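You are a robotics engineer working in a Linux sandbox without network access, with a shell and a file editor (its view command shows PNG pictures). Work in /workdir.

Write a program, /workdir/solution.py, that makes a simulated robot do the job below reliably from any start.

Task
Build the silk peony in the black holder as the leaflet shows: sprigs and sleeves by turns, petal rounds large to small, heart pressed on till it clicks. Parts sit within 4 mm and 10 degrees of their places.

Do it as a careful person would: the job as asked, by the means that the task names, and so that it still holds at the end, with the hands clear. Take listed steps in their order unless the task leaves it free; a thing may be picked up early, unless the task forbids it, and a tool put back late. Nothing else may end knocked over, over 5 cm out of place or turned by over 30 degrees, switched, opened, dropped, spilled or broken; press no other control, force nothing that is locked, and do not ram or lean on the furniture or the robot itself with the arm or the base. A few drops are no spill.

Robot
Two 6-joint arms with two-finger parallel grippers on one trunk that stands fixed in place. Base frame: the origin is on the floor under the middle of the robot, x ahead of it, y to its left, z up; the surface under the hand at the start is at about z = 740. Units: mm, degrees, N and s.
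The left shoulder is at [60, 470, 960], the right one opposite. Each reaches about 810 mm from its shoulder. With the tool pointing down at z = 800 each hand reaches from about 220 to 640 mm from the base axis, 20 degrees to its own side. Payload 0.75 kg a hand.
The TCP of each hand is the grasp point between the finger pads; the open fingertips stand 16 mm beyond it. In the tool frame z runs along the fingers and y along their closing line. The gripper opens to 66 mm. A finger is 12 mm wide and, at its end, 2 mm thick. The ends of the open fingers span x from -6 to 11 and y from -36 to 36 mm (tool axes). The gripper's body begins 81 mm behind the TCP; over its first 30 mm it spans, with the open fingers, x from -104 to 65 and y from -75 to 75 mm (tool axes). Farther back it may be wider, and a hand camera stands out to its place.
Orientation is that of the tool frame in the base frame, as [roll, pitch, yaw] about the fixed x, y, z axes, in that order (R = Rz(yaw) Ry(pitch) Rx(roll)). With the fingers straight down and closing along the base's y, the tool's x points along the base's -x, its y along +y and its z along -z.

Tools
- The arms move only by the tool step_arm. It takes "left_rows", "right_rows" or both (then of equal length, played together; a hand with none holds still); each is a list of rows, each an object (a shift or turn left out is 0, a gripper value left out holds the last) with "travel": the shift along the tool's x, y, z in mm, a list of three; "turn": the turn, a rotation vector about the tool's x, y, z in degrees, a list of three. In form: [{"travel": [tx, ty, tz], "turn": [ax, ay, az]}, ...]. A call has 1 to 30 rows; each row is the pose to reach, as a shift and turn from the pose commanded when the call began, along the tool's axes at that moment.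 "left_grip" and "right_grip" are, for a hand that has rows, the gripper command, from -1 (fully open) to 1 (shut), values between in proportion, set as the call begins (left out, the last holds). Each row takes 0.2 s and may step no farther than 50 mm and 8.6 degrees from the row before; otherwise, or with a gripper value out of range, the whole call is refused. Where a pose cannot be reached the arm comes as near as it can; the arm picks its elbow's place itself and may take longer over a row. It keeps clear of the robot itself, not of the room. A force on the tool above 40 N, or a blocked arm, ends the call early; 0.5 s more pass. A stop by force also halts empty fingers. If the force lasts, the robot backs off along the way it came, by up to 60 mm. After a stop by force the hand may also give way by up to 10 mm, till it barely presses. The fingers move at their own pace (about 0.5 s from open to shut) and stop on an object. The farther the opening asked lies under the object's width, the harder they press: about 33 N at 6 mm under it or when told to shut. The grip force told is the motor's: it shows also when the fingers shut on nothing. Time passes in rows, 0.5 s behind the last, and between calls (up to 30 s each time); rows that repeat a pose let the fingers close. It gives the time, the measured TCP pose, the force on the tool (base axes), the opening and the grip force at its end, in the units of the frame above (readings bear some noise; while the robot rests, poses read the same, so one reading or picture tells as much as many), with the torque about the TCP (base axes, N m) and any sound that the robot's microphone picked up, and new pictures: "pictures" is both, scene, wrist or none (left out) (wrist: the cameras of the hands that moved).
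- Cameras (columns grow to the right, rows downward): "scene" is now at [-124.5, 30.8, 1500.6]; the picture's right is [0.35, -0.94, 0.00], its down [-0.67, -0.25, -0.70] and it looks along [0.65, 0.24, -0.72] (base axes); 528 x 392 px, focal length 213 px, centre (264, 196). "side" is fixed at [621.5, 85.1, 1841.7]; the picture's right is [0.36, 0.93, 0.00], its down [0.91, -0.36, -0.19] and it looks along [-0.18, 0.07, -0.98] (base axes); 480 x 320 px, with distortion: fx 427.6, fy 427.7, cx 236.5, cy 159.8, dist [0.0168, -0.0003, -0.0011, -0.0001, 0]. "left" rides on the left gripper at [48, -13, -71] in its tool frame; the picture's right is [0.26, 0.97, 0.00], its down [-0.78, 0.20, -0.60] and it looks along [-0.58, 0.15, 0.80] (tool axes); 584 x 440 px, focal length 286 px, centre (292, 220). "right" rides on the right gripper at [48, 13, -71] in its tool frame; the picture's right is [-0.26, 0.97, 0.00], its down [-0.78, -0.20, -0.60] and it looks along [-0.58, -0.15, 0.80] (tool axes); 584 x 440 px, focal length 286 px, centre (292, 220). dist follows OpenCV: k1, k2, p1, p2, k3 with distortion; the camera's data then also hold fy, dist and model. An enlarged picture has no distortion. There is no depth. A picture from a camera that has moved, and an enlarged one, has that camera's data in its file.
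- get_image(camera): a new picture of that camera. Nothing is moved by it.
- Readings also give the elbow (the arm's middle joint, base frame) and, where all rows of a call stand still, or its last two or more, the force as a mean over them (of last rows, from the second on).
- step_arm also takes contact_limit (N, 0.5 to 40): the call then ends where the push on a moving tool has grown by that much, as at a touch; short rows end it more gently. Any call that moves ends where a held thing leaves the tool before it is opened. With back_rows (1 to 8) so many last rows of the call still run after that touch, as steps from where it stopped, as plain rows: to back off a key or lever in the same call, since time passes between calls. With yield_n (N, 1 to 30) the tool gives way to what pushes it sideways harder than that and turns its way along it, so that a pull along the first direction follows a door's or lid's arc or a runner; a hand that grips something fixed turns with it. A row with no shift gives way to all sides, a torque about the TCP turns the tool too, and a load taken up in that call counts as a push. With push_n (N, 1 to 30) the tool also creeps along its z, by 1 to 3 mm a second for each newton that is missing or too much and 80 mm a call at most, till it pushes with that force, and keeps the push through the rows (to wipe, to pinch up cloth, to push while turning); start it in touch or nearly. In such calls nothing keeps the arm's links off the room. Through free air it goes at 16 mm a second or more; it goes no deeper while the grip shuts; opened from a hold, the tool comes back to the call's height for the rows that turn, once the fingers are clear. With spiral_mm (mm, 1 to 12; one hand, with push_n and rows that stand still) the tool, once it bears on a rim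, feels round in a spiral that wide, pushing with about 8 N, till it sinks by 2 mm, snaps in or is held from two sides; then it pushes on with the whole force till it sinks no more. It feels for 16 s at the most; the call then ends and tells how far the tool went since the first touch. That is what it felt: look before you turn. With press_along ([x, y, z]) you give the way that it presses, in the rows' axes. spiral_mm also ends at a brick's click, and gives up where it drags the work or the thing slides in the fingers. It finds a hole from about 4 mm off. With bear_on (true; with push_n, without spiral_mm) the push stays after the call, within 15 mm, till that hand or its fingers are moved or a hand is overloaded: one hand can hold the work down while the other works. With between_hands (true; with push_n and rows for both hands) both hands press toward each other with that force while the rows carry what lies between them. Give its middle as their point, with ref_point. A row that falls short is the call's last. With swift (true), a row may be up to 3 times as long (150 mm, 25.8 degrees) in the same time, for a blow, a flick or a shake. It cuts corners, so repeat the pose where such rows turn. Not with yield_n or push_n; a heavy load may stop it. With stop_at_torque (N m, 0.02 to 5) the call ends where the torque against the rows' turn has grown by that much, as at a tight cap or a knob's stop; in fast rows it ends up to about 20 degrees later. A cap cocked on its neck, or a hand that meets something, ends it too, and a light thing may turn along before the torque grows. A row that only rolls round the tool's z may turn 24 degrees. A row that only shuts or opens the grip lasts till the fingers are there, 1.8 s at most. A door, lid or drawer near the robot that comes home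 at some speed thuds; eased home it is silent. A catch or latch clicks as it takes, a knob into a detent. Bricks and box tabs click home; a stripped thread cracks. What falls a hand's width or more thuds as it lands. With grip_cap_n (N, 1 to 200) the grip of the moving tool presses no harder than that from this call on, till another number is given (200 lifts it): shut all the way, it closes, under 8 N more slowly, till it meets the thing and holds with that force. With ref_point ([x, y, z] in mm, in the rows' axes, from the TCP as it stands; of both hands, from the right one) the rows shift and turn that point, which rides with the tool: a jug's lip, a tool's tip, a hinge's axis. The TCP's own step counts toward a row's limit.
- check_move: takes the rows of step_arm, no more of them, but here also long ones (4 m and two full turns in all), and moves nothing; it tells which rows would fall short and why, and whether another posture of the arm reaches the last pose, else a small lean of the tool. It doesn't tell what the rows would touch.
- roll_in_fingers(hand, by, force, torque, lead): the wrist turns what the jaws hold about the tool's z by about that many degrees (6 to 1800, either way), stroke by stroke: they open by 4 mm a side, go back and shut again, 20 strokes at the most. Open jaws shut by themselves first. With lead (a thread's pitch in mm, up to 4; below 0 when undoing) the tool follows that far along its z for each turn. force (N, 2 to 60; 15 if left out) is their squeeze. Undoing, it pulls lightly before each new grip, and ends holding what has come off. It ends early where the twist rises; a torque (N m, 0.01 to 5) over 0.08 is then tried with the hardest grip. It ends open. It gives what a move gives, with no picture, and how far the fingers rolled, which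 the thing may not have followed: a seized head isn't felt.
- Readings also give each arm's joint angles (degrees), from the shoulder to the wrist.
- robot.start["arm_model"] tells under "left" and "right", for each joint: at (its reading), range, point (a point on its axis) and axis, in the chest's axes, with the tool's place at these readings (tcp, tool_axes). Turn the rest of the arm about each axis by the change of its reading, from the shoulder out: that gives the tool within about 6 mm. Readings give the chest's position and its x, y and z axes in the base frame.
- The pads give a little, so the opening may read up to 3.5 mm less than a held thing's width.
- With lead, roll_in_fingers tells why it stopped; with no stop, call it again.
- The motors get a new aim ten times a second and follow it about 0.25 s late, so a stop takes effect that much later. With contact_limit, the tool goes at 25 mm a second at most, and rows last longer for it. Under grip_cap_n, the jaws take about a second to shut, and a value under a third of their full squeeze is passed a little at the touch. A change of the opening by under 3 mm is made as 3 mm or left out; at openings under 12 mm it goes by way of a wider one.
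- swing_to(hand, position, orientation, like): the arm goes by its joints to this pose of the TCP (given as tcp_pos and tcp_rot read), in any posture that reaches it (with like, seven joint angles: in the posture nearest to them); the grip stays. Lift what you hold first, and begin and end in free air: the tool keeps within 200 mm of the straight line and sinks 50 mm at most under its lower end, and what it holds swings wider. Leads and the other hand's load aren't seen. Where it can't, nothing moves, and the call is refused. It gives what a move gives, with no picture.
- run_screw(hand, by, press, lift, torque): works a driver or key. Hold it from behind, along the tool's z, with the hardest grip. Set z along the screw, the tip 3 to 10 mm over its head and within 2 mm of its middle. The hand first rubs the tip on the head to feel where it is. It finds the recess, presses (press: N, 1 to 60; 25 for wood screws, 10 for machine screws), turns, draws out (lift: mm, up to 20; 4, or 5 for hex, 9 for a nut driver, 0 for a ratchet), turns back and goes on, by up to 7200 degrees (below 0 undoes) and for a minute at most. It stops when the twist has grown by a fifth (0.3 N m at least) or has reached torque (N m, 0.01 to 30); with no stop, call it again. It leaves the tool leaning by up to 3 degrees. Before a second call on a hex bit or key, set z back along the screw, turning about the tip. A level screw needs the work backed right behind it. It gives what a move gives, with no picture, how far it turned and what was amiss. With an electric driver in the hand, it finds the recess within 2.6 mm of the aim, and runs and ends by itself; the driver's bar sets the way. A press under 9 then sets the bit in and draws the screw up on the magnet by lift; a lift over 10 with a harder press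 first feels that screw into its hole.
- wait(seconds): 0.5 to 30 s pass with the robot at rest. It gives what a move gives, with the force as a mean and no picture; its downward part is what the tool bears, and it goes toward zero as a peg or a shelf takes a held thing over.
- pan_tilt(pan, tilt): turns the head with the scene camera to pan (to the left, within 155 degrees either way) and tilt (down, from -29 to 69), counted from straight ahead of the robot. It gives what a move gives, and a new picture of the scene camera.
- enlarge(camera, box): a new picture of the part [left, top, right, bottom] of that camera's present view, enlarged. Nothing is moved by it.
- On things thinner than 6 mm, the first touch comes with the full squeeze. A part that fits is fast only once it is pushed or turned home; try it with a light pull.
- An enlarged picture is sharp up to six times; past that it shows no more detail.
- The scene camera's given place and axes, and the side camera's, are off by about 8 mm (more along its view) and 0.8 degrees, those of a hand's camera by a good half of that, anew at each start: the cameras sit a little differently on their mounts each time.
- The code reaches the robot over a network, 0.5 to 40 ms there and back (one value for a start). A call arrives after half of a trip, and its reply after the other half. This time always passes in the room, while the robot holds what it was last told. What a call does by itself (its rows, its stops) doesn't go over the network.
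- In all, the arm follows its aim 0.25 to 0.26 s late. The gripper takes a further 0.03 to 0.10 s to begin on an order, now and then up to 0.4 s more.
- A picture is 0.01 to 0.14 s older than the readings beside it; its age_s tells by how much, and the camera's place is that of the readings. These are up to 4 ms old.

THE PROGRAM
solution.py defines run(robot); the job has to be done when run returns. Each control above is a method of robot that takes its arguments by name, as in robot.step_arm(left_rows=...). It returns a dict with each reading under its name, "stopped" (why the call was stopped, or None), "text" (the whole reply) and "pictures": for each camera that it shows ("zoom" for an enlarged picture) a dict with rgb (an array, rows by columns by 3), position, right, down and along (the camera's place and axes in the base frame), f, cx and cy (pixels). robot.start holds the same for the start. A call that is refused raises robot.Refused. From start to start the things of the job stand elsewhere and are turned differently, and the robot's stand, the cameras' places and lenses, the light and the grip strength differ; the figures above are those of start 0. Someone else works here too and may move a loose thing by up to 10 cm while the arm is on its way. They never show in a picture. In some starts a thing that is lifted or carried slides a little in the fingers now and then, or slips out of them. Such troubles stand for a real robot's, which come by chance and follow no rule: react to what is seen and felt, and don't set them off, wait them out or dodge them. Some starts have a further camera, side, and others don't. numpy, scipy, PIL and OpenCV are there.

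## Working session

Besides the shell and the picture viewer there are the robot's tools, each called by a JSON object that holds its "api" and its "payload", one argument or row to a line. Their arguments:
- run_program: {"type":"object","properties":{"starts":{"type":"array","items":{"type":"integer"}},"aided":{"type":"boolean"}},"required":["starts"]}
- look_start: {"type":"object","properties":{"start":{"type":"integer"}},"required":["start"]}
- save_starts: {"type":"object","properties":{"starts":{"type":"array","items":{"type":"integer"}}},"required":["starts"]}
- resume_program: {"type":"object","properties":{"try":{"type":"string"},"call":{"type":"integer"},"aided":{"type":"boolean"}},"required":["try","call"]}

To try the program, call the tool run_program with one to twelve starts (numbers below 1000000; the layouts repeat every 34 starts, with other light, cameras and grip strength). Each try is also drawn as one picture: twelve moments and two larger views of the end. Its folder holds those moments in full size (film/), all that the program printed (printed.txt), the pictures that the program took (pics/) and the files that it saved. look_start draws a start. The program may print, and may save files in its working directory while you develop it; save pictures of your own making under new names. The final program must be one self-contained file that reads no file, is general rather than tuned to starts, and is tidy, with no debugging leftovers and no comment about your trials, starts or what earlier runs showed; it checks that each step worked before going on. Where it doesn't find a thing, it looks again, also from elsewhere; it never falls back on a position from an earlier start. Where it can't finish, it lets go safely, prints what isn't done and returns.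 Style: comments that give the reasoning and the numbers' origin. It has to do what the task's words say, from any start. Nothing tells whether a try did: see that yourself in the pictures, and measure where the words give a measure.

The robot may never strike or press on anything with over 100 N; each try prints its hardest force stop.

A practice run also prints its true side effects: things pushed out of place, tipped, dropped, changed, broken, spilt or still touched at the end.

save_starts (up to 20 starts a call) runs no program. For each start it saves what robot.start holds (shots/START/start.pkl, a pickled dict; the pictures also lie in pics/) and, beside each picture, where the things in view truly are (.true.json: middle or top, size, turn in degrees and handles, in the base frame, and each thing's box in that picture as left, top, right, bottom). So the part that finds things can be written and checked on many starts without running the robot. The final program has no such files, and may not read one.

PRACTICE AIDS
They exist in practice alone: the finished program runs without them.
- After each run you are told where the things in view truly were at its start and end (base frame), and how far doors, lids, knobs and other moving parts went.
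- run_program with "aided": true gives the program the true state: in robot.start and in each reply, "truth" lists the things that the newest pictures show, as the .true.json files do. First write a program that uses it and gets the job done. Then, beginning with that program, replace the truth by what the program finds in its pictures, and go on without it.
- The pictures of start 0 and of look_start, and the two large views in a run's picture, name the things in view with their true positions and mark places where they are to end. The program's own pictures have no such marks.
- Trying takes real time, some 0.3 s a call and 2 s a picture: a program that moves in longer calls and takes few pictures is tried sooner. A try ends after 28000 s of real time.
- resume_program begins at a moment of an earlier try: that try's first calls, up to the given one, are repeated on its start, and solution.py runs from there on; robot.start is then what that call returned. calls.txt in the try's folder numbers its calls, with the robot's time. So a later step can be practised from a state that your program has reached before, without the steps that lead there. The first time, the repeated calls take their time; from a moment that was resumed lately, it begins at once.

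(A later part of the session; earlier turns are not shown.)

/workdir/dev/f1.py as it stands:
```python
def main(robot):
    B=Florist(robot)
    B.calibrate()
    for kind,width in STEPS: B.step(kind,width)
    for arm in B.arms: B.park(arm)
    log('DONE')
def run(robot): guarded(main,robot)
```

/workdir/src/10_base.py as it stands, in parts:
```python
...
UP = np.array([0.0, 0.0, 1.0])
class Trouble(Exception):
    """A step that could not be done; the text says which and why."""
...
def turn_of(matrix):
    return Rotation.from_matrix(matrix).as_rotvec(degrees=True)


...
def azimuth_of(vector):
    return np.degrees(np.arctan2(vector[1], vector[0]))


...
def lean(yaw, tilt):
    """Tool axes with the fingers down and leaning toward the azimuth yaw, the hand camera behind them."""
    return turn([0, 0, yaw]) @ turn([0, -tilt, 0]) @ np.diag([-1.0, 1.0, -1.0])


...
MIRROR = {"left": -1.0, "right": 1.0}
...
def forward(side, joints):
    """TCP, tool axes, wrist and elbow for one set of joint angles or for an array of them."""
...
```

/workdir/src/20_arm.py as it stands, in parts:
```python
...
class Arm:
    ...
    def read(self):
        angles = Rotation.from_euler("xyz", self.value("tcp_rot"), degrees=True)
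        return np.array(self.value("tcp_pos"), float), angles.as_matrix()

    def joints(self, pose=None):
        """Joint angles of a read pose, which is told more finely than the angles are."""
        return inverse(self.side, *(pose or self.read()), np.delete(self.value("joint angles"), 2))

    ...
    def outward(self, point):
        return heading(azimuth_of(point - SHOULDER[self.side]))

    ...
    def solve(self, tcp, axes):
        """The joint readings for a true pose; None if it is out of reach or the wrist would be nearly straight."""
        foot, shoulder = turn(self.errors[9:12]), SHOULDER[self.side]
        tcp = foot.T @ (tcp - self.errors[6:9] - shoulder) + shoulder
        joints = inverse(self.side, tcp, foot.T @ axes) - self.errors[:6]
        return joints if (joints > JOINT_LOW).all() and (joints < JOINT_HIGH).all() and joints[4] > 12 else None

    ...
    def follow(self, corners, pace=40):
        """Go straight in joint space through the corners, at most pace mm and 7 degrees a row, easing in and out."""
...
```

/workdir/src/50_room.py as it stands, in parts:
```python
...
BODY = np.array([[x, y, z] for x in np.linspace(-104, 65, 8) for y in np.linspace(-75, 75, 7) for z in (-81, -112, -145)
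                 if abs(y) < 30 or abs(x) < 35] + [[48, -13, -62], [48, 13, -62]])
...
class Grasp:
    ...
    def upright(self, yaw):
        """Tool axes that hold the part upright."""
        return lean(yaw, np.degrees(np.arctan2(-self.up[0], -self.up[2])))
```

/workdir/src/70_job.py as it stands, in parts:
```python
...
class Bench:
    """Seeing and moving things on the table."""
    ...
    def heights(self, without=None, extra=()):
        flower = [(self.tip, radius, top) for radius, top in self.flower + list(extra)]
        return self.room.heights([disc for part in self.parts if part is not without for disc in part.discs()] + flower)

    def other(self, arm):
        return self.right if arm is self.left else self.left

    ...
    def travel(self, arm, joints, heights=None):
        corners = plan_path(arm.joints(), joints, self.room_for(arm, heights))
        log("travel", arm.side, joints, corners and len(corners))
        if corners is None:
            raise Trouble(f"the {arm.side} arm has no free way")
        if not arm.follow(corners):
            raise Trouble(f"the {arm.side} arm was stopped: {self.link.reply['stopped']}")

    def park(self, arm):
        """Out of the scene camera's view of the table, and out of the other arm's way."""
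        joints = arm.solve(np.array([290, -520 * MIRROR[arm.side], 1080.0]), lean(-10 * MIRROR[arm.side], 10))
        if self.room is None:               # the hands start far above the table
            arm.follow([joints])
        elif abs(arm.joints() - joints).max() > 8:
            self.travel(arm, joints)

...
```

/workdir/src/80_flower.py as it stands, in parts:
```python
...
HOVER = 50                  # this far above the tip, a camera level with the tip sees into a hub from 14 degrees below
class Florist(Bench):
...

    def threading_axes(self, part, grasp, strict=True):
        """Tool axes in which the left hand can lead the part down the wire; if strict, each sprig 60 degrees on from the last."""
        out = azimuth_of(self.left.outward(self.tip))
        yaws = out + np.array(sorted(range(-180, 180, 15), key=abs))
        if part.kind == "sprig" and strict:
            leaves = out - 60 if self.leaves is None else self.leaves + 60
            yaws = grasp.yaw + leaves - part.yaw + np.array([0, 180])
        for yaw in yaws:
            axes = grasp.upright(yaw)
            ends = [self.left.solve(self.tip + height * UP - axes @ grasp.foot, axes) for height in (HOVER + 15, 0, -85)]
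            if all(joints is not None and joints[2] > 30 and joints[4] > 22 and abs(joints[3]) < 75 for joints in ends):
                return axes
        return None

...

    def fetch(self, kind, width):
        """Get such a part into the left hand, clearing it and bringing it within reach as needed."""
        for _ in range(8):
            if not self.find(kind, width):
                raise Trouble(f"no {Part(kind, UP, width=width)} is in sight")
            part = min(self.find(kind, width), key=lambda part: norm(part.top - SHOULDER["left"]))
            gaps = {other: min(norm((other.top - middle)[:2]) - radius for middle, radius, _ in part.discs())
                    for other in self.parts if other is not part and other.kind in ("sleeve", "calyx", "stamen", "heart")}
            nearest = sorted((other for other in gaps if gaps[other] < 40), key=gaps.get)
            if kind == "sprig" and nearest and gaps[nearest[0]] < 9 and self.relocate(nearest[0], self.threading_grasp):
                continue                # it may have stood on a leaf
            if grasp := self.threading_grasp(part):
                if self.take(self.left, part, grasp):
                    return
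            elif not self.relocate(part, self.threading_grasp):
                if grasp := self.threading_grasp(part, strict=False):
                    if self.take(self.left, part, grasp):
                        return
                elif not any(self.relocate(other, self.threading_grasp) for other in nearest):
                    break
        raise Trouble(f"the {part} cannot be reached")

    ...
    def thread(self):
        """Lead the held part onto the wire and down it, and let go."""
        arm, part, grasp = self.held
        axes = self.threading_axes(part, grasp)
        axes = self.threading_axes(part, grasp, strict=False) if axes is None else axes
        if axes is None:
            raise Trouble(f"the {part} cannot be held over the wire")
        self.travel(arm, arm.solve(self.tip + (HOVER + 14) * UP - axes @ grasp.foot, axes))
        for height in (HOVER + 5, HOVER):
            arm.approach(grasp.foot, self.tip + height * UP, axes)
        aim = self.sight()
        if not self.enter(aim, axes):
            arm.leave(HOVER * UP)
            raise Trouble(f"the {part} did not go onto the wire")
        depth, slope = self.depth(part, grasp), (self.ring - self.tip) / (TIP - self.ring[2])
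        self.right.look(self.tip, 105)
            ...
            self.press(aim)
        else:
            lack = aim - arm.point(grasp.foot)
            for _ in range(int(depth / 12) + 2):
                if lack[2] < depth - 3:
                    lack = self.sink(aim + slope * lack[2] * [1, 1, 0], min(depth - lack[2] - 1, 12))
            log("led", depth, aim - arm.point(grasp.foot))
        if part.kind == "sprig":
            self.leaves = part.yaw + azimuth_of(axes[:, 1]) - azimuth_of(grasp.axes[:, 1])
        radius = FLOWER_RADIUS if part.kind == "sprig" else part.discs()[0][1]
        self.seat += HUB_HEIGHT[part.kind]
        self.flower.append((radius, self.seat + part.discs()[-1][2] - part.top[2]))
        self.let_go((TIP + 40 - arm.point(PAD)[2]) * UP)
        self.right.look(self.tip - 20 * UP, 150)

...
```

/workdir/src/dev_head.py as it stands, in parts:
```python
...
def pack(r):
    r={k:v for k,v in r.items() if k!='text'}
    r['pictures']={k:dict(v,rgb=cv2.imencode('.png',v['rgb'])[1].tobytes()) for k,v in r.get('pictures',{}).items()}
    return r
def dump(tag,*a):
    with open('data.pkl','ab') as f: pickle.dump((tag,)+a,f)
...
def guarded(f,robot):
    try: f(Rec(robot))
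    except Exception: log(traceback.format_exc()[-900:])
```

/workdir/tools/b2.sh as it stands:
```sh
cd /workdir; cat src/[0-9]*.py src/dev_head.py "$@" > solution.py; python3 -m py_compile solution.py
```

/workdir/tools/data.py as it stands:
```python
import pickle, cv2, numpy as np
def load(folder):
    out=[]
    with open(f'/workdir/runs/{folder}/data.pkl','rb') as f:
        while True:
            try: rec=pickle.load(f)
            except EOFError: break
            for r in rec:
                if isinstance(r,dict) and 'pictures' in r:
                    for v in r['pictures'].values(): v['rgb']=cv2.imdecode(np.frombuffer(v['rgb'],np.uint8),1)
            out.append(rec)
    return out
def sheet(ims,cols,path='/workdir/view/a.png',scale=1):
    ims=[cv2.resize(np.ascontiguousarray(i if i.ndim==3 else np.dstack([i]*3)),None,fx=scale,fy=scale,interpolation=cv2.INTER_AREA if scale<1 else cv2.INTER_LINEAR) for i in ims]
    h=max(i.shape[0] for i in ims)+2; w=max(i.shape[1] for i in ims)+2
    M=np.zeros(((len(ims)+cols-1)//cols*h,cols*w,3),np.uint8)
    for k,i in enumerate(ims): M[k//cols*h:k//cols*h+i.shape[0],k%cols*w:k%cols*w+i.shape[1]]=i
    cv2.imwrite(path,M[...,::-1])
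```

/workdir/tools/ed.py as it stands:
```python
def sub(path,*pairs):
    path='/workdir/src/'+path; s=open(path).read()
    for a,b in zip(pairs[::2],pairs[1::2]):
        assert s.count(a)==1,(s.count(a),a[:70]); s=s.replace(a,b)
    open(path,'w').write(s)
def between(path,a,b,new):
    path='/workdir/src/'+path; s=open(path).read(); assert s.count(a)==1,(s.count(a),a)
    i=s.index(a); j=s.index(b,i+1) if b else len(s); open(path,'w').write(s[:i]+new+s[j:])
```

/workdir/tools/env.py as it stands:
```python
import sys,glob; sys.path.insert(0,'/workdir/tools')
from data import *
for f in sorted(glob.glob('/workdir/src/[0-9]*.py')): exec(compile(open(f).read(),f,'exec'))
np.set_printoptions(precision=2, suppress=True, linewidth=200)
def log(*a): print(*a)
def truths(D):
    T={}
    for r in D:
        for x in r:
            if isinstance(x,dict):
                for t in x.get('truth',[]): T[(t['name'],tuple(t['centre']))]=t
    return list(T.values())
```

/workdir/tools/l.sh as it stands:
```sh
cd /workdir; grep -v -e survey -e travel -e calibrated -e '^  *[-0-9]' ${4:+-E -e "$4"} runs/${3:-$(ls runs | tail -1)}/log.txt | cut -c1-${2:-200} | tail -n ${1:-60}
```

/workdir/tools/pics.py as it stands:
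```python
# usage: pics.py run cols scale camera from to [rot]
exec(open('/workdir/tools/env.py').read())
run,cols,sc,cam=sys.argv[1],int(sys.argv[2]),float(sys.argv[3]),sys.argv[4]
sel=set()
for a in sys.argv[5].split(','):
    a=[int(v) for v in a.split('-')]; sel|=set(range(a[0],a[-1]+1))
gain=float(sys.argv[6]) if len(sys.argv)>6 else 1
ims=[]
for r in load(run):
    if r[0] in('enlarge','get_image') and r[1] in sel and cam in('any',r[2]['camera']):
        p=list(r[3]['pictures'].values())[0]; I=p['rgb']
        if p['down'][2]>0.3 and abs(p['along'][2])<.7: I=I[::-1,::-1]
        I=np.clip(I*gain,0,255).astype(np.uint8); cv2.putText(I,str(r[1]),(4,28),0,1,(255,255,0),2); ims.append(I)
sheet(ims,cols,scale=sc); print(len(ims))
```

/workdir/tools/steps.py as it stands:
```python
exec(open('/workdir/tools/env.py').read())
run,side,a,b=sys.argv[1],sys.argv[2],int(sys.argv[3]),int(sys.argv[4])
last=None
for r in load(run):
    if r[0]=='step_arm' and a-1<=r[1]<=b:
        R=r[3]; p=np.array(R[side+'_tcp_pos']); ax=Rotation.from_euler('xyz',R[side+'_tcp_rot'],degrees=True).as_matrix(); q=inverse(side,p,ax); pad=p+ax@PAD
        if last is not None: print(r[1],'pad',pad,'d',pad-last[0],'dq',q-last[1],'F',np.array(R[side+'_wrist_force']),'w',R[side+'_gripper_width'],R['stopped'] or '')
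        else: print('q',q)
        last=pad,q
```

View /workdir/view/a.png

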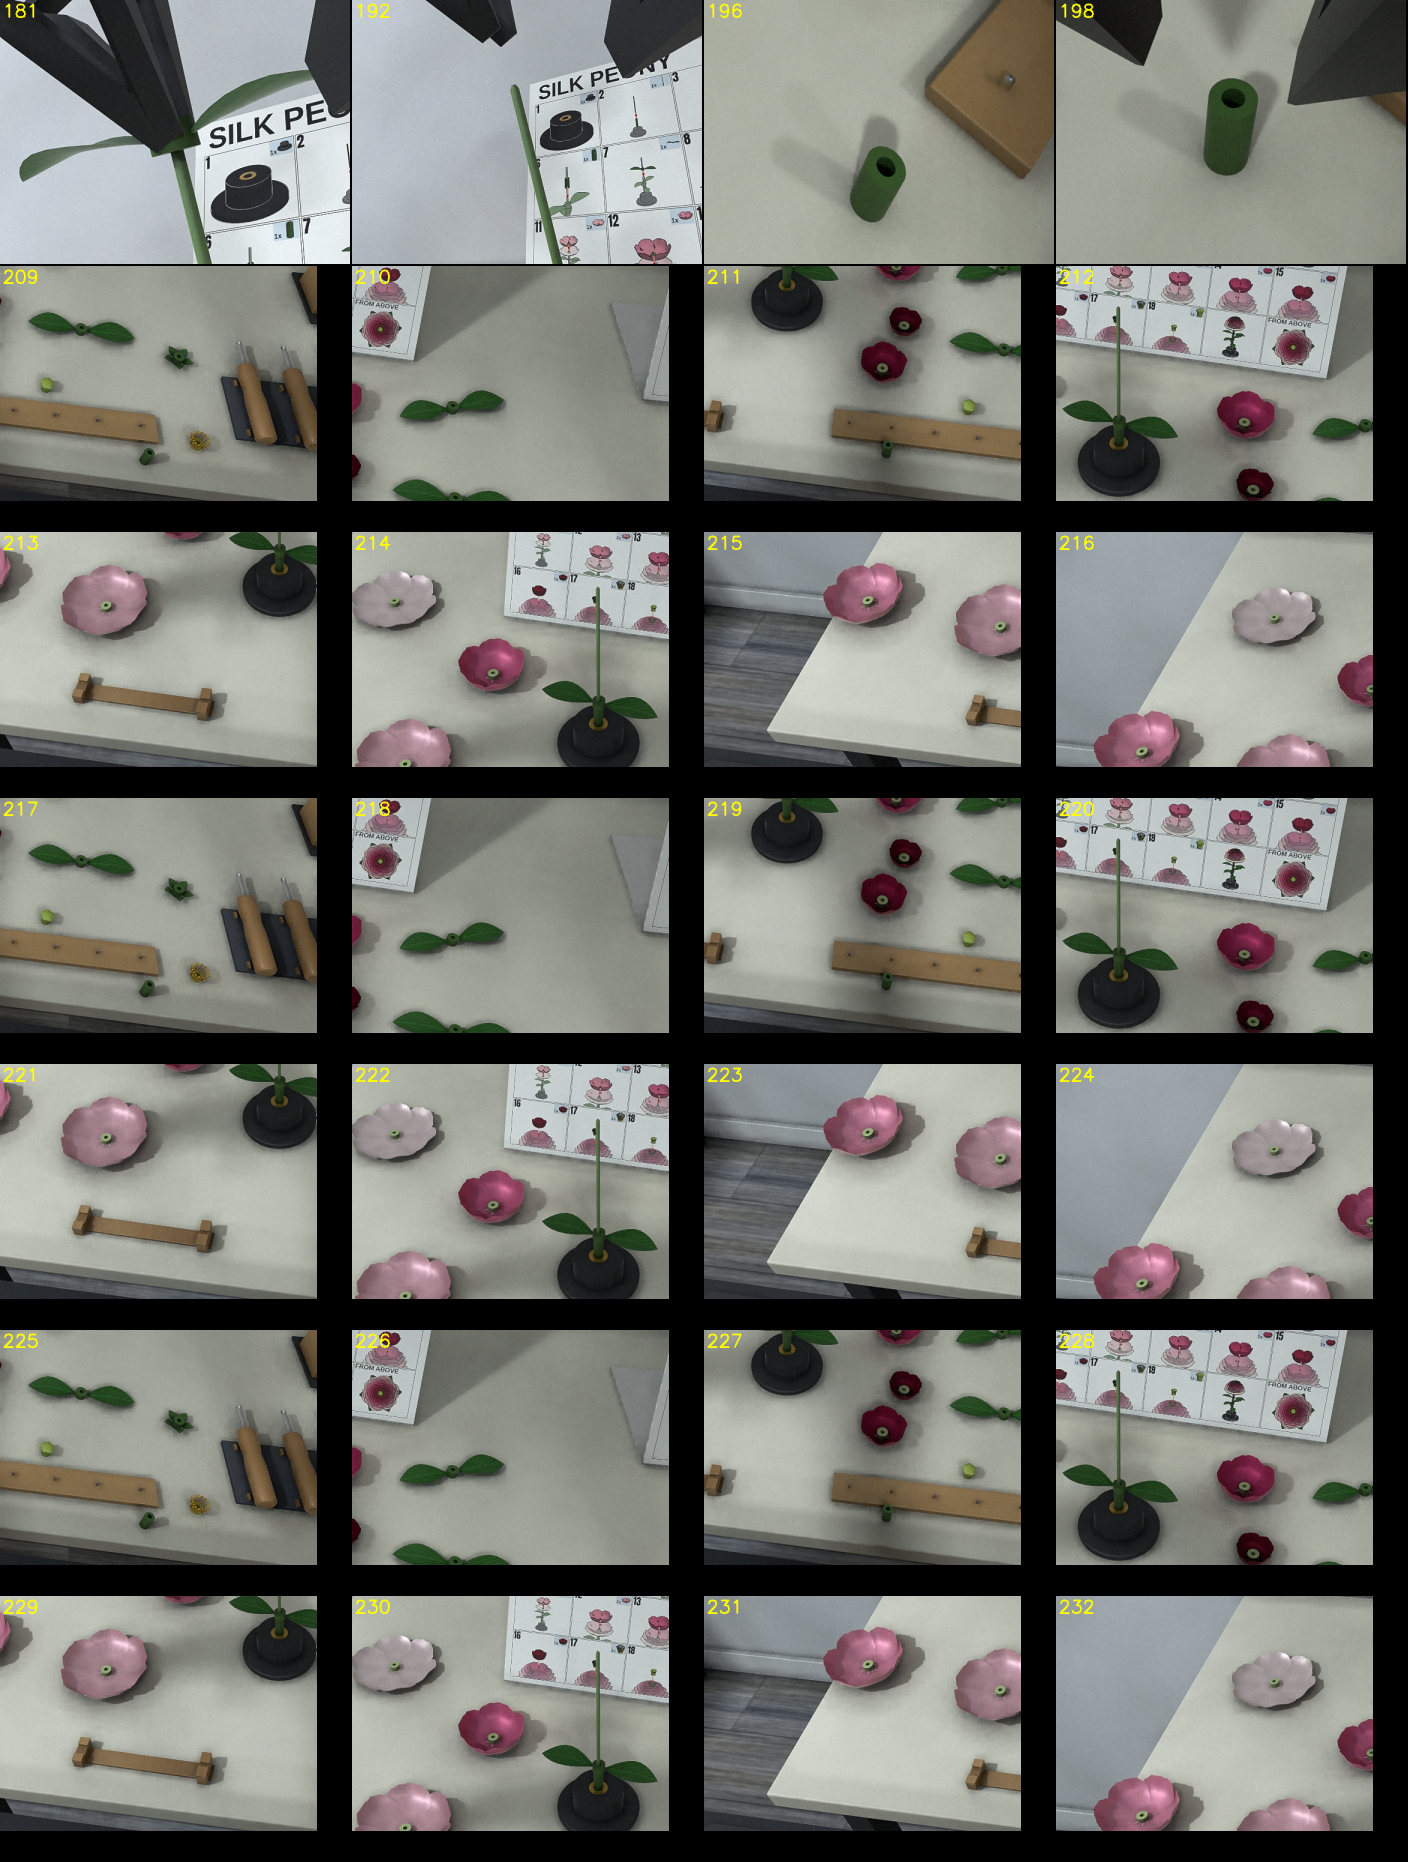

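```bash
cd /workdir && python3 - <<'E'
exec(open('/workdir/tools/ed.py').read())
between('80_flower.py','    def threading_axes(','    def fetch(','''    def threading_yaw(self, part, grasp, bend, staggered=True):
        """A yaw at which the left hand can lead the part down the wire, its elbow and wrist bent by that much at least."""
        out = azimuth_of(self.left.outward(self.tip))
        yaws = out + np.array(sorted(range(-180, 180, 15), key=abs))
        if part.kind == "sprig" and staggered:      # the leaflet shows each sprig 60 degrees on from the one below
            leaves = out - 60 if self.leaves is None else self.leaves + 60
            yaws = grasp.yaw + leaves - part.yaw + np.array([0, 180])
        for yaw in yaws:
            axes = grasp.upright(yaw)
            ends = [self.left.solve(self.tip + height * UP - axes @ grasp.foot, axes) for height in (HOVER + 15, 0, -85)]
            if all(joints is not None and min(joints[2], joints[4] + 10) > bend and abs(joints[[3, 5]]).max() < 190 - bend for joints in ends):
                return yaw
        return None

    def threading_grasp(self, part, staggered=True):
        """The best way for the left hand to take the part where it stands and thread it; None if there is none."""
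        grasps = list(itertools.islice(self.grasps(self.left, part, self.heights(part)), 150))
        for bend, grasp in itertools.product((42, 31), grasps):
            if part.kind == "stem" or self.threading_yaw(part, grasp, bend, staggered) is not None:
                return grasp
        return None

''')
sub('80_flower.py','self.threading_grasp(part, strict=False)','self.threading_grasp(part, staggered=False)')
between('80_flower.py','        axes = self.threading_axes(part, grasp)','        self.travel(arm, arm.solve(self.tip + (HOVER','''        yaws = (self.threading_yaw(part, grasp, bend, staggered) for staggered in (True, False) for bend in (40, 29, 22))
        yaw = next((yaw for yaw in yaws if yaw is not None), None)
        if yaw is None:
            raise Trouble(f"the {part} cannot be held over the wire")
        axes = grasp.upright(yaw)
''')
sub('80_flower.py','part.yaw + azimuth_of(axes[:, 1]) - azimuth_of(grasp.axes[:, 1])','part.yaw + yaw - grasp.yaw')
E
sh tools/b2.sh dev/f1.py
```

```text
(no output)
```

{"api": "run_program", "payload": {
  "starts": [5]
}}

```text
start 5: the program ran to its end; ended at 846 s after 609 calls; force stops 0; side effects: peony sleeve2 is still touched; picture: runs/035_start5/film.png
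truly, at the start (base frame, mm): stem holder middle [493.0, 100.0, 760.0], turned 69.0 degrees; flower stem middle [302.0, 209.0, 757.0], turned 179.0 degrees; leaf sprig middle [394.0, -190.0, 746.0], turned -90.0 degrees; stem sleeve middle [325.0, 62.0, 751.0], turned 164.0 degrees; leaf sprig middle [450.0, -192.0, 746.0], turned -94.0 degrees; stem sleeve middle [284.0, -46.0, 751.0], turned -44.0 degrees; leaf sprig middle [594.0, -199.0, 746.0], turned -70.0 degrees; stem sleeve middle [274.0, -251.0, 751.0], turned -12.0 degrees; calyx middle [419.0, -311.0, 746.0], turned -42.0 degrees; petal round middle [713.0, 428.0, 747.0], turned 82.0 degrees; petal round middle [428.0, 322.0, 751.0], turned -49.0 degrees; petal round middle [446.0, 511.0, 754.0], turned 47.0 degrees; petal round middle [590.0, 253.0, 754.0], turned -70.0 degrees; petal round middle [577.0, -48.0, 753.0], turned -75.0 degrees; petal round middle [399.0, -36.0, 752.0], turned -4.0 degrees; petal round middle [471.0, -62.0, 750.0], turned 115.0 degrees
truly, at the end (base frame, mm): stem holder middle [493.0, 100.0, 760.0], turned 69.0 degrees; flower stem middle [493.0, 100.0, 868.0], turned -80.0 degrees; leaf sprig middle [493.0, 100.0, 818.0], turned -90.0 degrees; stem sleeve middle [494.0, 100.0, 832.0], turned 179.0 degrees; leaf sprig middle [493.0, 100.0, 849.0], turned 142.0 degrees; stem sleeve middle [493.0, 101.0, 863.0], turned -1.0 degrees; leaf sprig middle [493.0, 100.0, 880.0], turned -157.0 degrees; stem sleeve middle [494.0, 100.0, 1041.0], turned -13.0 degrees; calyx middle [419.0, -311.0, 746.0], turned -42.0 degrees; petal round middle [713.0, 428.0, 747.0], turned 82.0 degrees; petal round middle [428.0, 322.0, 751.0], turned -49.0 degrees; petal round middle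 [446.0, 511.0, 754.0], turned 47.0 degrees; petal round middle [590.0, 253.0, 754.0], turned -70.0 degrees; petal round middle [577.0, -48.0, 753.0], turned -75.0 degrees; petal round middle [399.0, -36.0, 752.0], turned -4.0 degrees; petal round middle [519.0, 2.0, 750.0], turned 109.0 degrees
```

```bash
cd /workdir; sh tools/l.sh 200 140 035_start5 'enter|inspect|outline| in |watch' | grep -v '^  ' | sed -e 's/\] \[[-0-9. ]*\] \[[-0-9. ]*\]$/]/' | tail -52
```

```text
117 177s down [-0.53  0.09  0.78]
118 178s gripped sprig 13.8 88.0 18 [-0.32 -0.   -0.95] [ 5.16  0.   17.45]
127 190s down [0.48 0.5  0.29]
142 211s down [-0.37 -0.17  0.2 ]
143 212s gripped sprig 13.1 283.0 24 [-0.41  0.   -0.91] [ 6.96 -0.   18.04]
153 235s sight sprig tip [1.37 0.5  0.92] 0.39 hole [ 1.73 -0.15  0.88] 0.23
163 243s above 4 [-0.36  0.11 -2.93]
176 256s led 85 [ 0.39 -0.46 84.43]
193 280s down [-0.52 -0.25  0.63]
194 281s gripped sleeve 9.9 -57.62626137638523 24 [-0.41  0.   -0.91] [ 9.9  -0.   24.58]
203 299s sight sleeve tip [0.02 0.21 0.72] 0.69 hole [2.69 0.01 1.24] 0.23
220 312s above 11 [-0.1   0.07 -0.99]
233 325s led 85 [ 0.76  0.49 83.73]
236 328s relocate sprig right [372.   38.  748.5] 69.0
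252 349s down [ 0.81 -1.03  1.47]
253 350s gripped sprig 13.8 84.0 18 [-0.32 -0.   -0.95] [ 5.04 -0.   17.  ]
262 363s down [-0.17 -0.42  0.36]
277 385s down [-0.56  0.15  0.17]
278 386s gripped sprig 13.8 69.0 24 [-0.41  0.   -0.91] [ 5.93  0.   18.18]
287 406s sight sprig tip [-0.01  0.19  0.59] 0.6 hole [ 0.77  1.36 -0.  ] 0.62
307 422s above 13 [-0.12 -0.4   0.88]
319 435s led 85 [-0.03  0.47 83.48]
338 460s down [-0.72  1.59  0.98]
339 461s gripped sleeve 9.9 -82.14446199476532 24 [-0.41  0.   -0.91] [ 9.62 -0.   24.07]
348 479s sight sleeve tip [ 0.05 -0.21  0.72] 0.54 hole [2.34 0.49 0.42] 0.75
362 491s above 8 [ 0.26  0.29 -1.04]
374 503s led 85 [ 0.32 -0.56 83.76]
377 507s relocate sprig right [358.   38.  748.5] -12.0
389 526s down [-0.29 -0.51 -0.51]
390 526s gripped sprig 13.8 108.0 18 [-0.31 -0.   -0.95] [ 4.98  0.   18.87]
399 540s down [-0.64 -0.17  0.05]
417 564s down [-0.67  0.61  1.06]
418 565s gripped sprig 13.4 -22.0 34 [-0.56 -0.   -0.83] [ 8.98  0.   16.59]
427 585s sight sprig tip [-0.04 -0.39  0.52] 0.85 hole [2.84 1.57 0.02] 1.02
427 585s TROUBLE the two views of the wire disagree
446 618s sight sprig tip [0.09 0.05 0.8 ] 0.6 hole [2.4  1.09 2.69] 1.49
446 618s TROUBLE the two views of the wire disagree
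465 651s sight sprig tip [ 0.06 -0.18  0.82] 0.79 hole [2.91 1.16 2.08] 0.65
477 660s above 6 [ 0.18  0.39 -2.77]
490 674s led 85 [ 0.52  0.98 83.38]
493 678s relocate sleeve right [358.  10. 762.] -13.796821693556119
509 698s down [  0.29   0.8  -12.33]
510 698s gripped sleeve 0.0 1.2031783064438812 18 [-0.31 -0.   -0.95] [12.03  0.   38.09]
510 698s TROUBLE the sleeve was not gripped
521 706s relocate sleeve right [358.  10. 762.] 90.804254102318
535 726s down [-0.2   0.5   0.86]
536 727s gripped sleeve 9.6 90.804254102318 18 [-0.33 -0.   -0.95] [ 6.29  0.   24.96]
545 743s down [-0.06 -0.48  0.49]
563 768s down [-0.78  0.78  0.78]
564 769s gripped sleeve 9.6 -42.063780807090986 24 [-0.41 -0.   -0.91] [ 9.65  0.   23.93]
609 846s Traceback (most recent call last):
```

```bash
cd /workdir && grep -E '^(49|50|51|56|57|58|59|60)[0-9] ' runs/035_start5/log.txt | grep -v -e survey -e travel | cut -c1-170; tail -4 runs/035_start5/log.txt; python3 tools/pics.py 035_start5 4 0.6 right 424-427,497-499,568-573 1.3
```

```text
490 674s led 85 [ 0.52  0.98 83.38]
493 678s relocate sleeve right [358.  10. 762.] -13.796821693556119
499 688s outline sleeve [ 265.51 -254.2   762.24] [-0.04  0.01  1.  ] 0.11020695189655932
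499 688s inspect sleeve [ 265.51 -254.2   762.24] [-0.51  0.93  0.24] 0.11020695189655932
509 698s down [  0.29   0.8  -12.33] [-0.06  0.01 -0.41] [5.9 4.2 6.6 5.7 6.1 5.  4.6 5.3 6.1 4.5]
510 698s gripped sleeve 0.0 1.2031783064438812 18 [-0.31 -0.   -0.95] [12.03  0.   38.09]
510 698s TROUBLE the sleeve was not gripped
563 768s down [-0.78  0.78  0.78] [-0.27 -0.15 -0.2 ] [3.7 4.7 4.  4.5 4.1 4.3 4.9 3.7 3.3 2.3]
564 769s gripped sleeve 9.6 -42.063780807090986 24 [-0.41 -0.   -0.91] [ 9.65  0.   23.93]
569 776s watch [(25, 205), (105, 205)]
573 787s TROUBLE the wire's tip is not in sight
587 805s watch [(25, 205), (105, 205)]
591 816s TROUBLE the wire's tip is not in sight
605 835s watch [(25, 205), (105, 205)]
609 846s TROUBLE the wire's tip is not in sight
609 846s Traceback (most recent call last):
  File "solution.py", line 1293, in sight
    raise Trouble("the wire's tip is not in sight")
<run_path>.Trouble: the wire's tip is not in sight

6
```

View /workdir/view/a.png

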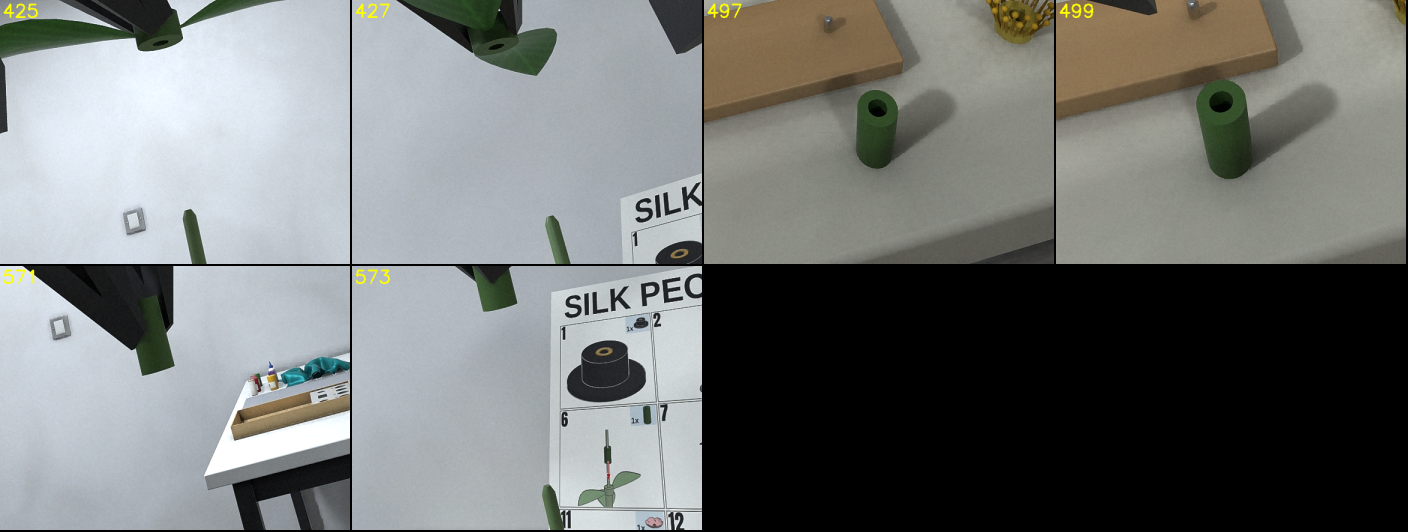

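```bash
cd /workdir && python3 tools/steps.py 035_start5 right 496 512 | cut -c1-150; ls runs/035_start5 | head; grep -E '^ *(50[3-6])[ :.]' runs/035_start5/calls.txt | cut -c1-300; grep -E '^(495|496|498|52[0-9]|569|570|571) ' runs/035_start5/log.txt | grep travel; python3 tools/steps.py 035_start5 right 570 572 | cut -c1-150
```

```text
q [  66.78   22.94  101.84 -131.26   26.99  137.8 ]
496 pad [ 249.18 -202.42  850.98] d [-119.4  -265.94 -130.74] dq [ -1.96 -22.7   31.22 103.79  10.45 -57.28] F [ 5.3 10.1 -5.3] w 24.3 
498 pad [ 259.19 -238.17  805.39] d [ 10.01 -35.75 -45.59] dq [ -6.35   3.41   8.77  -9.11 -13.85   4.96] F [-0.2  3.   5.4] w 24.3 
500 pad [ 257.41 -242.18  779.04] d [ -1.77  -4.01 -26.35] dq [-0.34  5.36  0.53 -6.45 -3.63  6.84] F [-3.6 -0.9  5.9] w 24.3 
501 pad [ 256.1  -240.08  768.23] d [ -1.32   2.1  -10.82] dq [-0.01  2.49 -0.42 -1.75 -1.55  2.44] F [-5.2 -7.1  4.2] w 24.3 
502 pad [ 258.17 -237.38  764.02] d [ 2.08  2.69 -4.2 ] dq [-0.1   1.31 -0.74 -0.91 -0.38  1.08] F [-4.1 -8.   6.6] w 24.3 
503 pad [ 258.47 -236.88  763.92] d [ 0.3  0.5 -0.1] dq [ 0.    0.08 -0.12  0.08  0.03 -0.08] F [-3.1 -7.3  5.7] w 24.3 
504 pad [ 258.8  -236.36  764.23] d [0.32 0.53 0.3 ] dq [ 0.01 -0.03 -0.02 -0.24 -0.05  0.23] F [-3.9 -7.2  6.1] w 24.3 
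505 pad [ 258.9  -236.06  764.23] d [0.1 0.3 0. ] dq [ 0.02  0.03 -0.06  0.07  0.03 -0.06] F [-2.8 -7.8  5. ] w 24.3 
506 pad [ 258.7  -235.76  764.23] d [-0.2  0.3  0. ] dq [ 0.07  0.02 -0.03  0.03  0.03  0.04] F [-3.  -5.6  4.6] w 24.3 
507 pad [ 258.8  -235.56  764.23] d [0.1 0.2 0. ] dq [ 0.    0.02 -0.05  0.05  0.02 -0.05] F [-3.  -5.9  5.3] w 24.3 
508 pad [ 258.89 -235.23  764.33] d [0.1  0.33 0.1 ] dq [-0.03 -0.01 -0.01  0.02 -0.09 -0.05] F [-2.1 -5.3  6.1] w 24.3 
509 pad [ 258.89 -234.83  764.13] d [ 0.   0.4 -0.2] dq [ 0.05  0.08 -0.07 -0.03  0.01  0.07] F [-3.2 -5.2  4.5] w 24.3 
510 pad [ 259.77 -234.21  765.04] d [0.88 0.62 0.91] dq [ 0.03 -0.12 -0.01 -0.65  0.    0.22] F [-1.4 -2.5  4.9] w 0.0 
511 pad [ 259.77 -233.99  764.64] d [-0.    0.23 -0.4 ] dq [-0.02  0.08  0.03 -0.27 -0.18  0.26] F [-3.2 -3.8  5. ] w 22.1 
512 pad [ 255.4  -237.25  910.7 ] d [ -4.37  -3.26 146.06] dq [  0.33 -24.55  -9.53  29.71  31.69 -33.69] F [-1.1  0.4 -7.5] w 22.1 
calls.txt
data.pkl
film
film.png
log.txt
pics
printed.txt
solution.py
503 693.3 s step_arm
504 694.0 s step_arm
505 694.7 s step_arm
506 695.4 s step_arm
495 683s travel right [ 64.8   -0.73 133.47 -26.2   37.65  79.28] 2
522 710s travel right [ 45.01 -15.47 149.35  21.17  32.12 -65.2 ] 1
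569 776s travel right [ 27.77  57.61  36.46  77.11  74.24 -92.35] 1
571 781s travel right [ 68.55  24.86  92.09 -90.97  23.72 101.76] 2
q [-16.91 -26.7   97.81   1.46  95.76  -8.63]
570 pad [ 529.79  -10.63 1074.65] d [231.12 526.81 -67.01] dq [ 43.37  80.45 -69.35  72.62 -17.36 -71.78] F [-23.1 -11.4  -3.1] w 65.9 
572 pad [ 366.77   62.56 1066.71] d [-163.02   73.19   -7.95] dq [  41.7   -37.37   59.63 -140.1   -52.08  154.37] F [1.3 2.3 5.7] w 65.9 
```

```bash
cd /workdir && cat > solution.py <<'E'
import numpy as np
from scipy.spatial.transform import Rotation
def show(r):
    print([l for l in r['text'].split('\n') if not l.startswith(('left_','chest','head','right_ft','right_grip','right_elbow'))],[k for k in r if not k.startswith(('left_','right_'))])
def run(robot):
    show(robot.start)
    R=Rotation.from_euler('xyz',robot.start['right_tcp_rot'],degrees=True).as_matrix()
    rows=[{'travel':(R.T@[0,0,-z]).tolist()} for z in (4,8,12)]
    show(robot.check_move(right_rows=rows))
    r=robot.step_arm(right_rows=rows); show(r)
    r=robot.step_arm(right_rows=[{'travel':(R.T@[0,0,z]).tolist()} for z in (20,40)]); show(r)
    p=np.array(r['right_tcp_pos'])+[0,0,15]
    r=robot.swing_to(hand='right',position=p.tolist(),orientation=r['right_tcp_rot'],like=r['right_joint angles']); show(r)
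    for name in ('left','right'):
        print([j['range'] for j in robot.start['arm_model'][name]['joints']] if 'arm_model' in robot.start else '')
E
```

```text
(no output)
```

{"api": "resume_program", "payload": {
  "try": "035_start5",
  "call": 503
}}

```text
start 5: the program crashed; ended at 696 s after 4 calls; force stops 0; side effects: none; picture: runs/036_start5/film.png
truly, at the start (base frame, mm): stem holder middle [493.0, 100.0, 760.0], turned 69.0 degrees; flower stem middle [302.0, 209.0, 757.0], turned 179.0 degrees; leaf sprig middle [394.0, -190.0, 746.0], turned -90.0 degrees; stem sleeve middle [325.0, 62.0, 751.0], turned 164.0 degrees; leaf sprig middle [450.0, -192.0, 746.0], turned -94.0 degrees; stem sleeve middle [284.0, -46.0, 751.0], turned -44.0 degrees; leaf sprig middle [594.0, -199.0, 746.0], turned -70.0 degrees; stem sleeve middle [274.0, -251.0, 751.0], turned -12.0 degrees; calyx middle [419.0, -311.0, 746.0], turned -42.0 degrees; petal round middle [713.0, 428.0, 747.0], turned 82.0 degrees; petal round middle [428.0, 322.0, 751.0], turned -49.0 degrees; petal round middle [446.0, 511.0, 754.0], turned 47.0 degrees; petal round middle [590.0, 253.0, 754.0], turned -70.0 degrees; petal round middle [577.0, -48.0, 753.0], turned -75.0 degrees; petal round middle [399.0, -36.0, 752.0], turned -4.0 degrees; petal round middle [471.0, -62.0, 750.0], turned 115.0 degrees
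truly, at the end (base frame, mm): stem holder middle [493.0, 100.0, 760.0], turned 69.0 degrees; flower stem middle [493.0, 100.0, 868.0], turned -80.0 degrees; leaf sprig middle [493.0, 100.0, 818.0], turned -90.0 degrees; stem sleeve middle [494.0, 100.0, 832.0], turned 179.0 degrees; leaf sprig middle [493.0, 100.0, 849.0], turned 142.0 degrees; stem sleeve middle [493.0, 101.0, 863.0], turned -1.0 degrees; leaf sprig middle [493.0, 100.0, 880.0], turned -157.0 degrees; stem sleeve middle [274.0, -251.0, 751.0], turned -12.0 degrees; calyx middle [419.0, -311.0, 746.0], turned -42.0 degrees; petal round middle [713.0, 428.0, 747.0], turned 82.0 degrees; petal round middle [428.0, 322.0, 751.0], turned -49.0 degrees; petal round middle [446.0, 511.0, 754.0], turned 47.0 degrees; petal round middle [590.0, 253.0, 754.0], turned -70.0 degrees; petal round middle [577.0, -48.0, 753.0], turned -75.0 degrees; petal round middle [399.0, -36.0, 752.0], turned -4.0 degrees; petal round middle [519.0, 2.0, 750.0], turned 109.0 degrees
an: row 1 (row 1: the arm would meet the robot's body; short by 3.0 mm and 0.0 degrees)", "right joints allow a turn about the tool's z of: [40.0, 0.0]"] ['stopped', 'text', 'time', 'right hand out of reach, approached as far as the arm can', "right joints allow a turn about the tool's z of", 'chest position', 'chest axes', 'head pan, tilt', 'pictures', 'arm_model']
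["right hand would fall short: row 1, 2, 3 (row 1: the arm would meet the robot's body; short by 4.0 mm and 0.0 degrees; no clear posture reaches the last pose from here; it does with the tool turned by [-11.0, 10.0, -3.0] degrees about the base axes)"] ['stopped', 'text', 'right hand would fall short', 'pictures']
['time: 694.0', 'right_tcp_pos: [257.4, -237.0, 779.8]', 'right_tcp_rot: [177.2, 18.2, -175.5]', 'right_wrist_force: [-3.4, -7.1, 5.1]', 'right_joint angles: [58.1, 13.0, 0.0, 140.9, -45.6, 18.0, 95.7]', "right hand out of reach, approached as far as the arm can: row 1 (row 1: the arm would meet the robot's body; short by 4.0 mm and 0.0 degrees)", "right joints allow a turn about the tool's z of: [40.0, 0.0]"] ['stopped', 'text', 'time', 'right hand out of reach, approached as far as the arm can', "right joints allow a turn about the tool's z of", 'chest position', 'chest axes', 'head pan, tilt', 'pictures']
['time: 694.9', 'right_tcp_pos: [254.4, -239.5, 808.9]', 'right_tcp_rot: [178.1, 17.3, -174.8]', 'right_wrist_force: [-0.4, -2.2, -9.3]', 'right_joint angles: [58.1, 6.7, 0.0, 140.3, -31.8, 24.2, 80.7]', "right joints allow a turn about the tool's z of: [90.0, -250.0]"] ['stopped', 'text', 'time', "right joints allow a turn about the tool's z of", 'chest position', 'chest axes', 'head pan, tilt', 'pictures']
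['time: 695.6', 'right_tcp_pos: [250.5, -245.5, 813.3]', 'right_tcp_rot: [179.7, 16.1, -174.4]', 'right_wrist_force: [-0.2, 0.0, -8.5]', 'right_joint angles: [58.1, 5.5, 0.0, 140.3, -28.5, 26.9, 77.1]'] ['stopped', 'text', 'time', 'chest position', 'chest axes', 'head pan, tilt', 'pictures']
Traceback (most recent call last):
  File "solution.py", line 15, in run
    print([j['range'] for j in robot.start['arm_model'][name]['joints']] if 'arm_model' in robot.start else '')
                               ~~~~~~~~~~~~~~~~~~~~~~~~~~~~~~^^^^^^^^^^
KeyError: 'joints'
```

```bash
cd /workdir && sed -i "s/    r={k:v for k,v in r.items() if k!='text'}/    r=dict(r)/" src/dev_head.py && cat > dev/e15.py <<'E'
def main(robot):
    B=Bench(robot); rng=np.random.default_rng(1); out=[]
    for arm in B.arms:
        arm.follow([arm.solve(np.array([400,-250*MIRROR[arm.side],1000.]),lean(0,10))])
        if arm is B.left: pass
        B.park(B.other(arm)); n=0
        while n<260:
            p=np.array([rng.uniform(215,340),-MIRROR[arm.side]*rng.uniform(-100,560),rng.uniform(750,790)]); ax=lean(rng.uniform(-180,180),rng.uniform(-30,40))
            q=arm.solve(p,ax)
            if q is None: continue
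            n+=1; tcp,a=arm.command
            r=robot.check_move(**{arm.side+'_rows':[{'travel':(a.T@(p-tcp)).tolist(),'turn':turn_of(a.T@ax).tolist()}]})
            out.append((arm.side,p,ax,q,r['text']))
        B.park(arm)
    pickle.dump(out,open('probe.pkl','wb'))
def run(robot): guarded(main,robot)
E
sh tools/b2.sh dev/e15.py
```

```text
(no output)
```

{"api": "run_program", "payload": {
  "starts": [5]
}}

```text
start 5: the program ran to its end; ended at 19 s after 526 calls; force stops 0; side effects: none; picture: runs/037_start5/film.png
truly, at the start (base frame, mm): stem holder middle [493.0, 100.0, 760.0], turned 69.0 degrees; flower stem middle [302.0, 209.0, 757.0], turned 179.0 degrees; leaf sprig middle [394.0, -190.0, 746.0], turned -90.0 degrees; stem sleeve middle [325.0, 62.0, 751.0], turned 164.0 degrees; leaf sprig middle [450.0, -192.0, 746.0], turned -94.0 degrees; stem sleeve middle [284.0, -46.0, 751.0], turned -44.0 degrees; leaf sprig middle [594.0, -199.0, 746.0], turned -70.0 degrees; stem sleeve middle [274.0, -251.0, 751.0], turned -12.0 degrees; calyx middle [419.0, -311.0, 746.0], turned -42.0 degrees; petal round middle [713.0, 428.0, 747.0], turned 82.0 degrees; petal round middle [428.0, 322.0, 751.0], turned -49.0 degrees; petal round middle [446.0, 511.0, 754.0], turned 47.0 degrees; petal round middle [590.0, 253.0, 754.0], turned -70.0 degrees; petal round middle [577.0, -48.0, 753.0], turned -75.0 degrees; petal round middle [399.0, -36.0, 752.0], turned -4.0 degrees; petal round middle [471.0, -62.0, 750.0], turned 115.0 degrees
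truly, at the end (base frame, mm): stem holder middle [493.0, 100.0, 760.0], turned 69.0 degrees; flower stem middle [302.0, 209.0, 757.0], turned 179.0 degrees; leaf sprig middle [394.0, -190.0, 746.0], turned -90.0 degrees; stem sleeve middle [325.0, 62.0, 751.0], turned 164.0 degrees; leaf sprig middle [450.0, -192.0, 746.0], turned -94.0 degrees; stem sleeve middle [284.0, -46.0, 751.0], turned -44.0 degrees; leaf sprig middle [594.0, -199.0, 746.0], turned -70.0 degrees; stem sleeve middle [274.0, -251.0, 751.0], turned -12.0 degrees; calyx middle [419.0, -311.0, 746.0], turned -42.0 degrees; petal round middle [713.0, 428.0, 747.0], turned 82.0 degrees; petal round middle [428.0, 322.0, 751.0], turned -49.0 degrees; petal round middle [446.0, 511.0, 754.0], turned 47.0 degrees; petal round middle [590.0, 253.0, 754.0], turned -70.0 degrees; petal round middle [577.0, -48.0, 753.0], turned -75.0 degrees; petal round middle [399.0, -36.0, 752.0], turned -4.0 degrees; petal round middle [471.0, -62.0, 750.0], turned 115.0 degrees
```

```bash
cd /workdir && cat > /tmp/t.py <<'E'
exec(open('/workdir/tools/env.py').read())
import re,collections
P=pickle.load(open('/workdir/runs/037_start5/probe.pkl','rb'))
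C=collections.Counter(re.sub(r'-?[\d.]+','#',p[4]).replace('left','X').replace('right','X')[:170] for p in P)
for k,v in C.most_common(8): print(v,k)
bad=lambda t:'no clear posture' in t
rows=[]
for s,p,ax,q,t in P:
    tcp,a,w,e=forward(s,q); pts=tcp+BODY@a.T; i=pts[:,0].argmin()
    rows.append((pts[i,0],bad(t),'short' in t,s[0],pts[i].round(),w.round(),q.round()))
rows.sort(key=lambda r:r[0])
for r in [r for r in rows if r[1]][-14:]: print(r[1:])
print('ok:')
for r in [r for r in rows if not r[1] and abs(r[4][1])<380][:6]: print(r[1:])
E
python3 /tmp/t.py | sed 's/array//g'
```

```text
399 every row is in reach
64 X hand would fall short: row # (row #: the arm would meet the robot's body; short by # mm and # degrees; no clear posture reaches the last pose from here; it does with th
35 X hand would fall short: row # (row #: joint # at its end (# is at the shoulder); short by # mm and # degrees; another posture of the arm reaches the last pose)
11 X hand would fall short: row # (row #: joint # at its end (# is at the shoulder); short by # mm and # degrees; no clear posture reaches the last pose from here; it does w
9 X hand would fall short: row # (row #: the arm would meet the robot's body; short by # mm and # degrees; no clear posture reaches the last pose from here)
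2 X hand would fall short: row # (row #: joint # at its end (# is at the shoulder); short by # mm and # degrees; no clear posture reaches the last pose from here)
(True, True, 'r', ([ 157., -454.,  872.]), ([ 232., -458.,  935.]), ([  4.,  15., 158., -73.,  25., -16.]))
(True, True, 'l', ([158., 444., 861.]), ([246., 495., 964.]), ([  -8.,    7.,  155.,   38.,   29., -145.]))
(True, True, 'r', ([ 158., -505.,  903.]), ([ 233., -496.,  961.]), ([ -9.,   7., 158., -55.,  18., 127.]))
(True, True, 'l', ([159., 553., 895.]), ([235., 532., 954.]), ([-20.,  10., 156.,  25.,  18.,  49.]))
(True, True, 'r', ([ 159., -454.,  874.]), ([ 239., -404.,  983.]), ([ 20.,   2., 154., -23.,  31., 136.]))
(True, True, 'l', ([160.,  66., 862.]), ([246.,  65., 946.]), ([ 65.,  38.,  97., -25.,  45., -80.]))
(True, True, 'l', ([161., 292., 841.]), ([238., 330., 957.]), ([ 38.,  13., 147.,  12.,  18., -66.]))
(True, True, 'r', ([ 163., -110.,  918.]), ([ 225., -154.,  974.]), ([ 62.,  23., 119.,  -1.,  36.,  19.]))
(True, True, 'r', ([ 165., -368.,  882.]), ([ 239., -382.,  939.]), ([  26.,   16.,  153.,   94.,   21., -150.]))
(True, True, 'l', ([165., 214., 855.]), ([240., 203., 949.]), ([ 56.,  24., 127., -60.,  14., -95.]))
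(True, True, 'l', ([166., 396., 839.]), ([242., 426., 955.]), ([ 14.,  10., 155., -11.,  22., -21.]))
(True, True, 'l', ([168., 165., 835.]), ([244., 141., 953.]), ([ 61.,  29., 114.,   7.,  35., 109.]))
(True, True, 'r', ([ 169., -172.,  858.]), ([ 244., -134.,  945.]), ([  61.,   31.,  113.,  -17.,   19., -148.]))
(True, True, 'l', ([170.,  40., 889.]), ([245.,  37., 947.]), ([ 67.,  42.,  89.,  -8.,  63., 158.]))
ok:
(False, False, 'l', ([103., 319., 897.]), ([204., 297., 959.]), ([  50.,   12.,  148.,  -10.,   18., -119.]))
(False, True, 'l', ([107., -59., 896.]), ([198., -62., 975.]), ([  75.,   53.,   61.,  -14.,   59., -116.]))
(False, False, 'l', ([115., 289., 891.]), ([196., 265., 977.]), ([ 56.,  10., 143., -45.,  22., -82.]))
(False, True, 'l', ([124., 304., 891.]), ([215., 328., 966.]), ([  43.,    9.,  151.,  -35.,   14., -105.]))
(False, False, 'l', ([126.,  14., 926.]), ([226.,  -9., 989.]), ([  71.,   43.,   77.,   -5.,   59., -106.]))
(False, True, 'l', ([128.,  71., 889.]), ([226.,  81., 958.]), ([  67.,   34.,  103.,  -10.,   40., -114.]))
```

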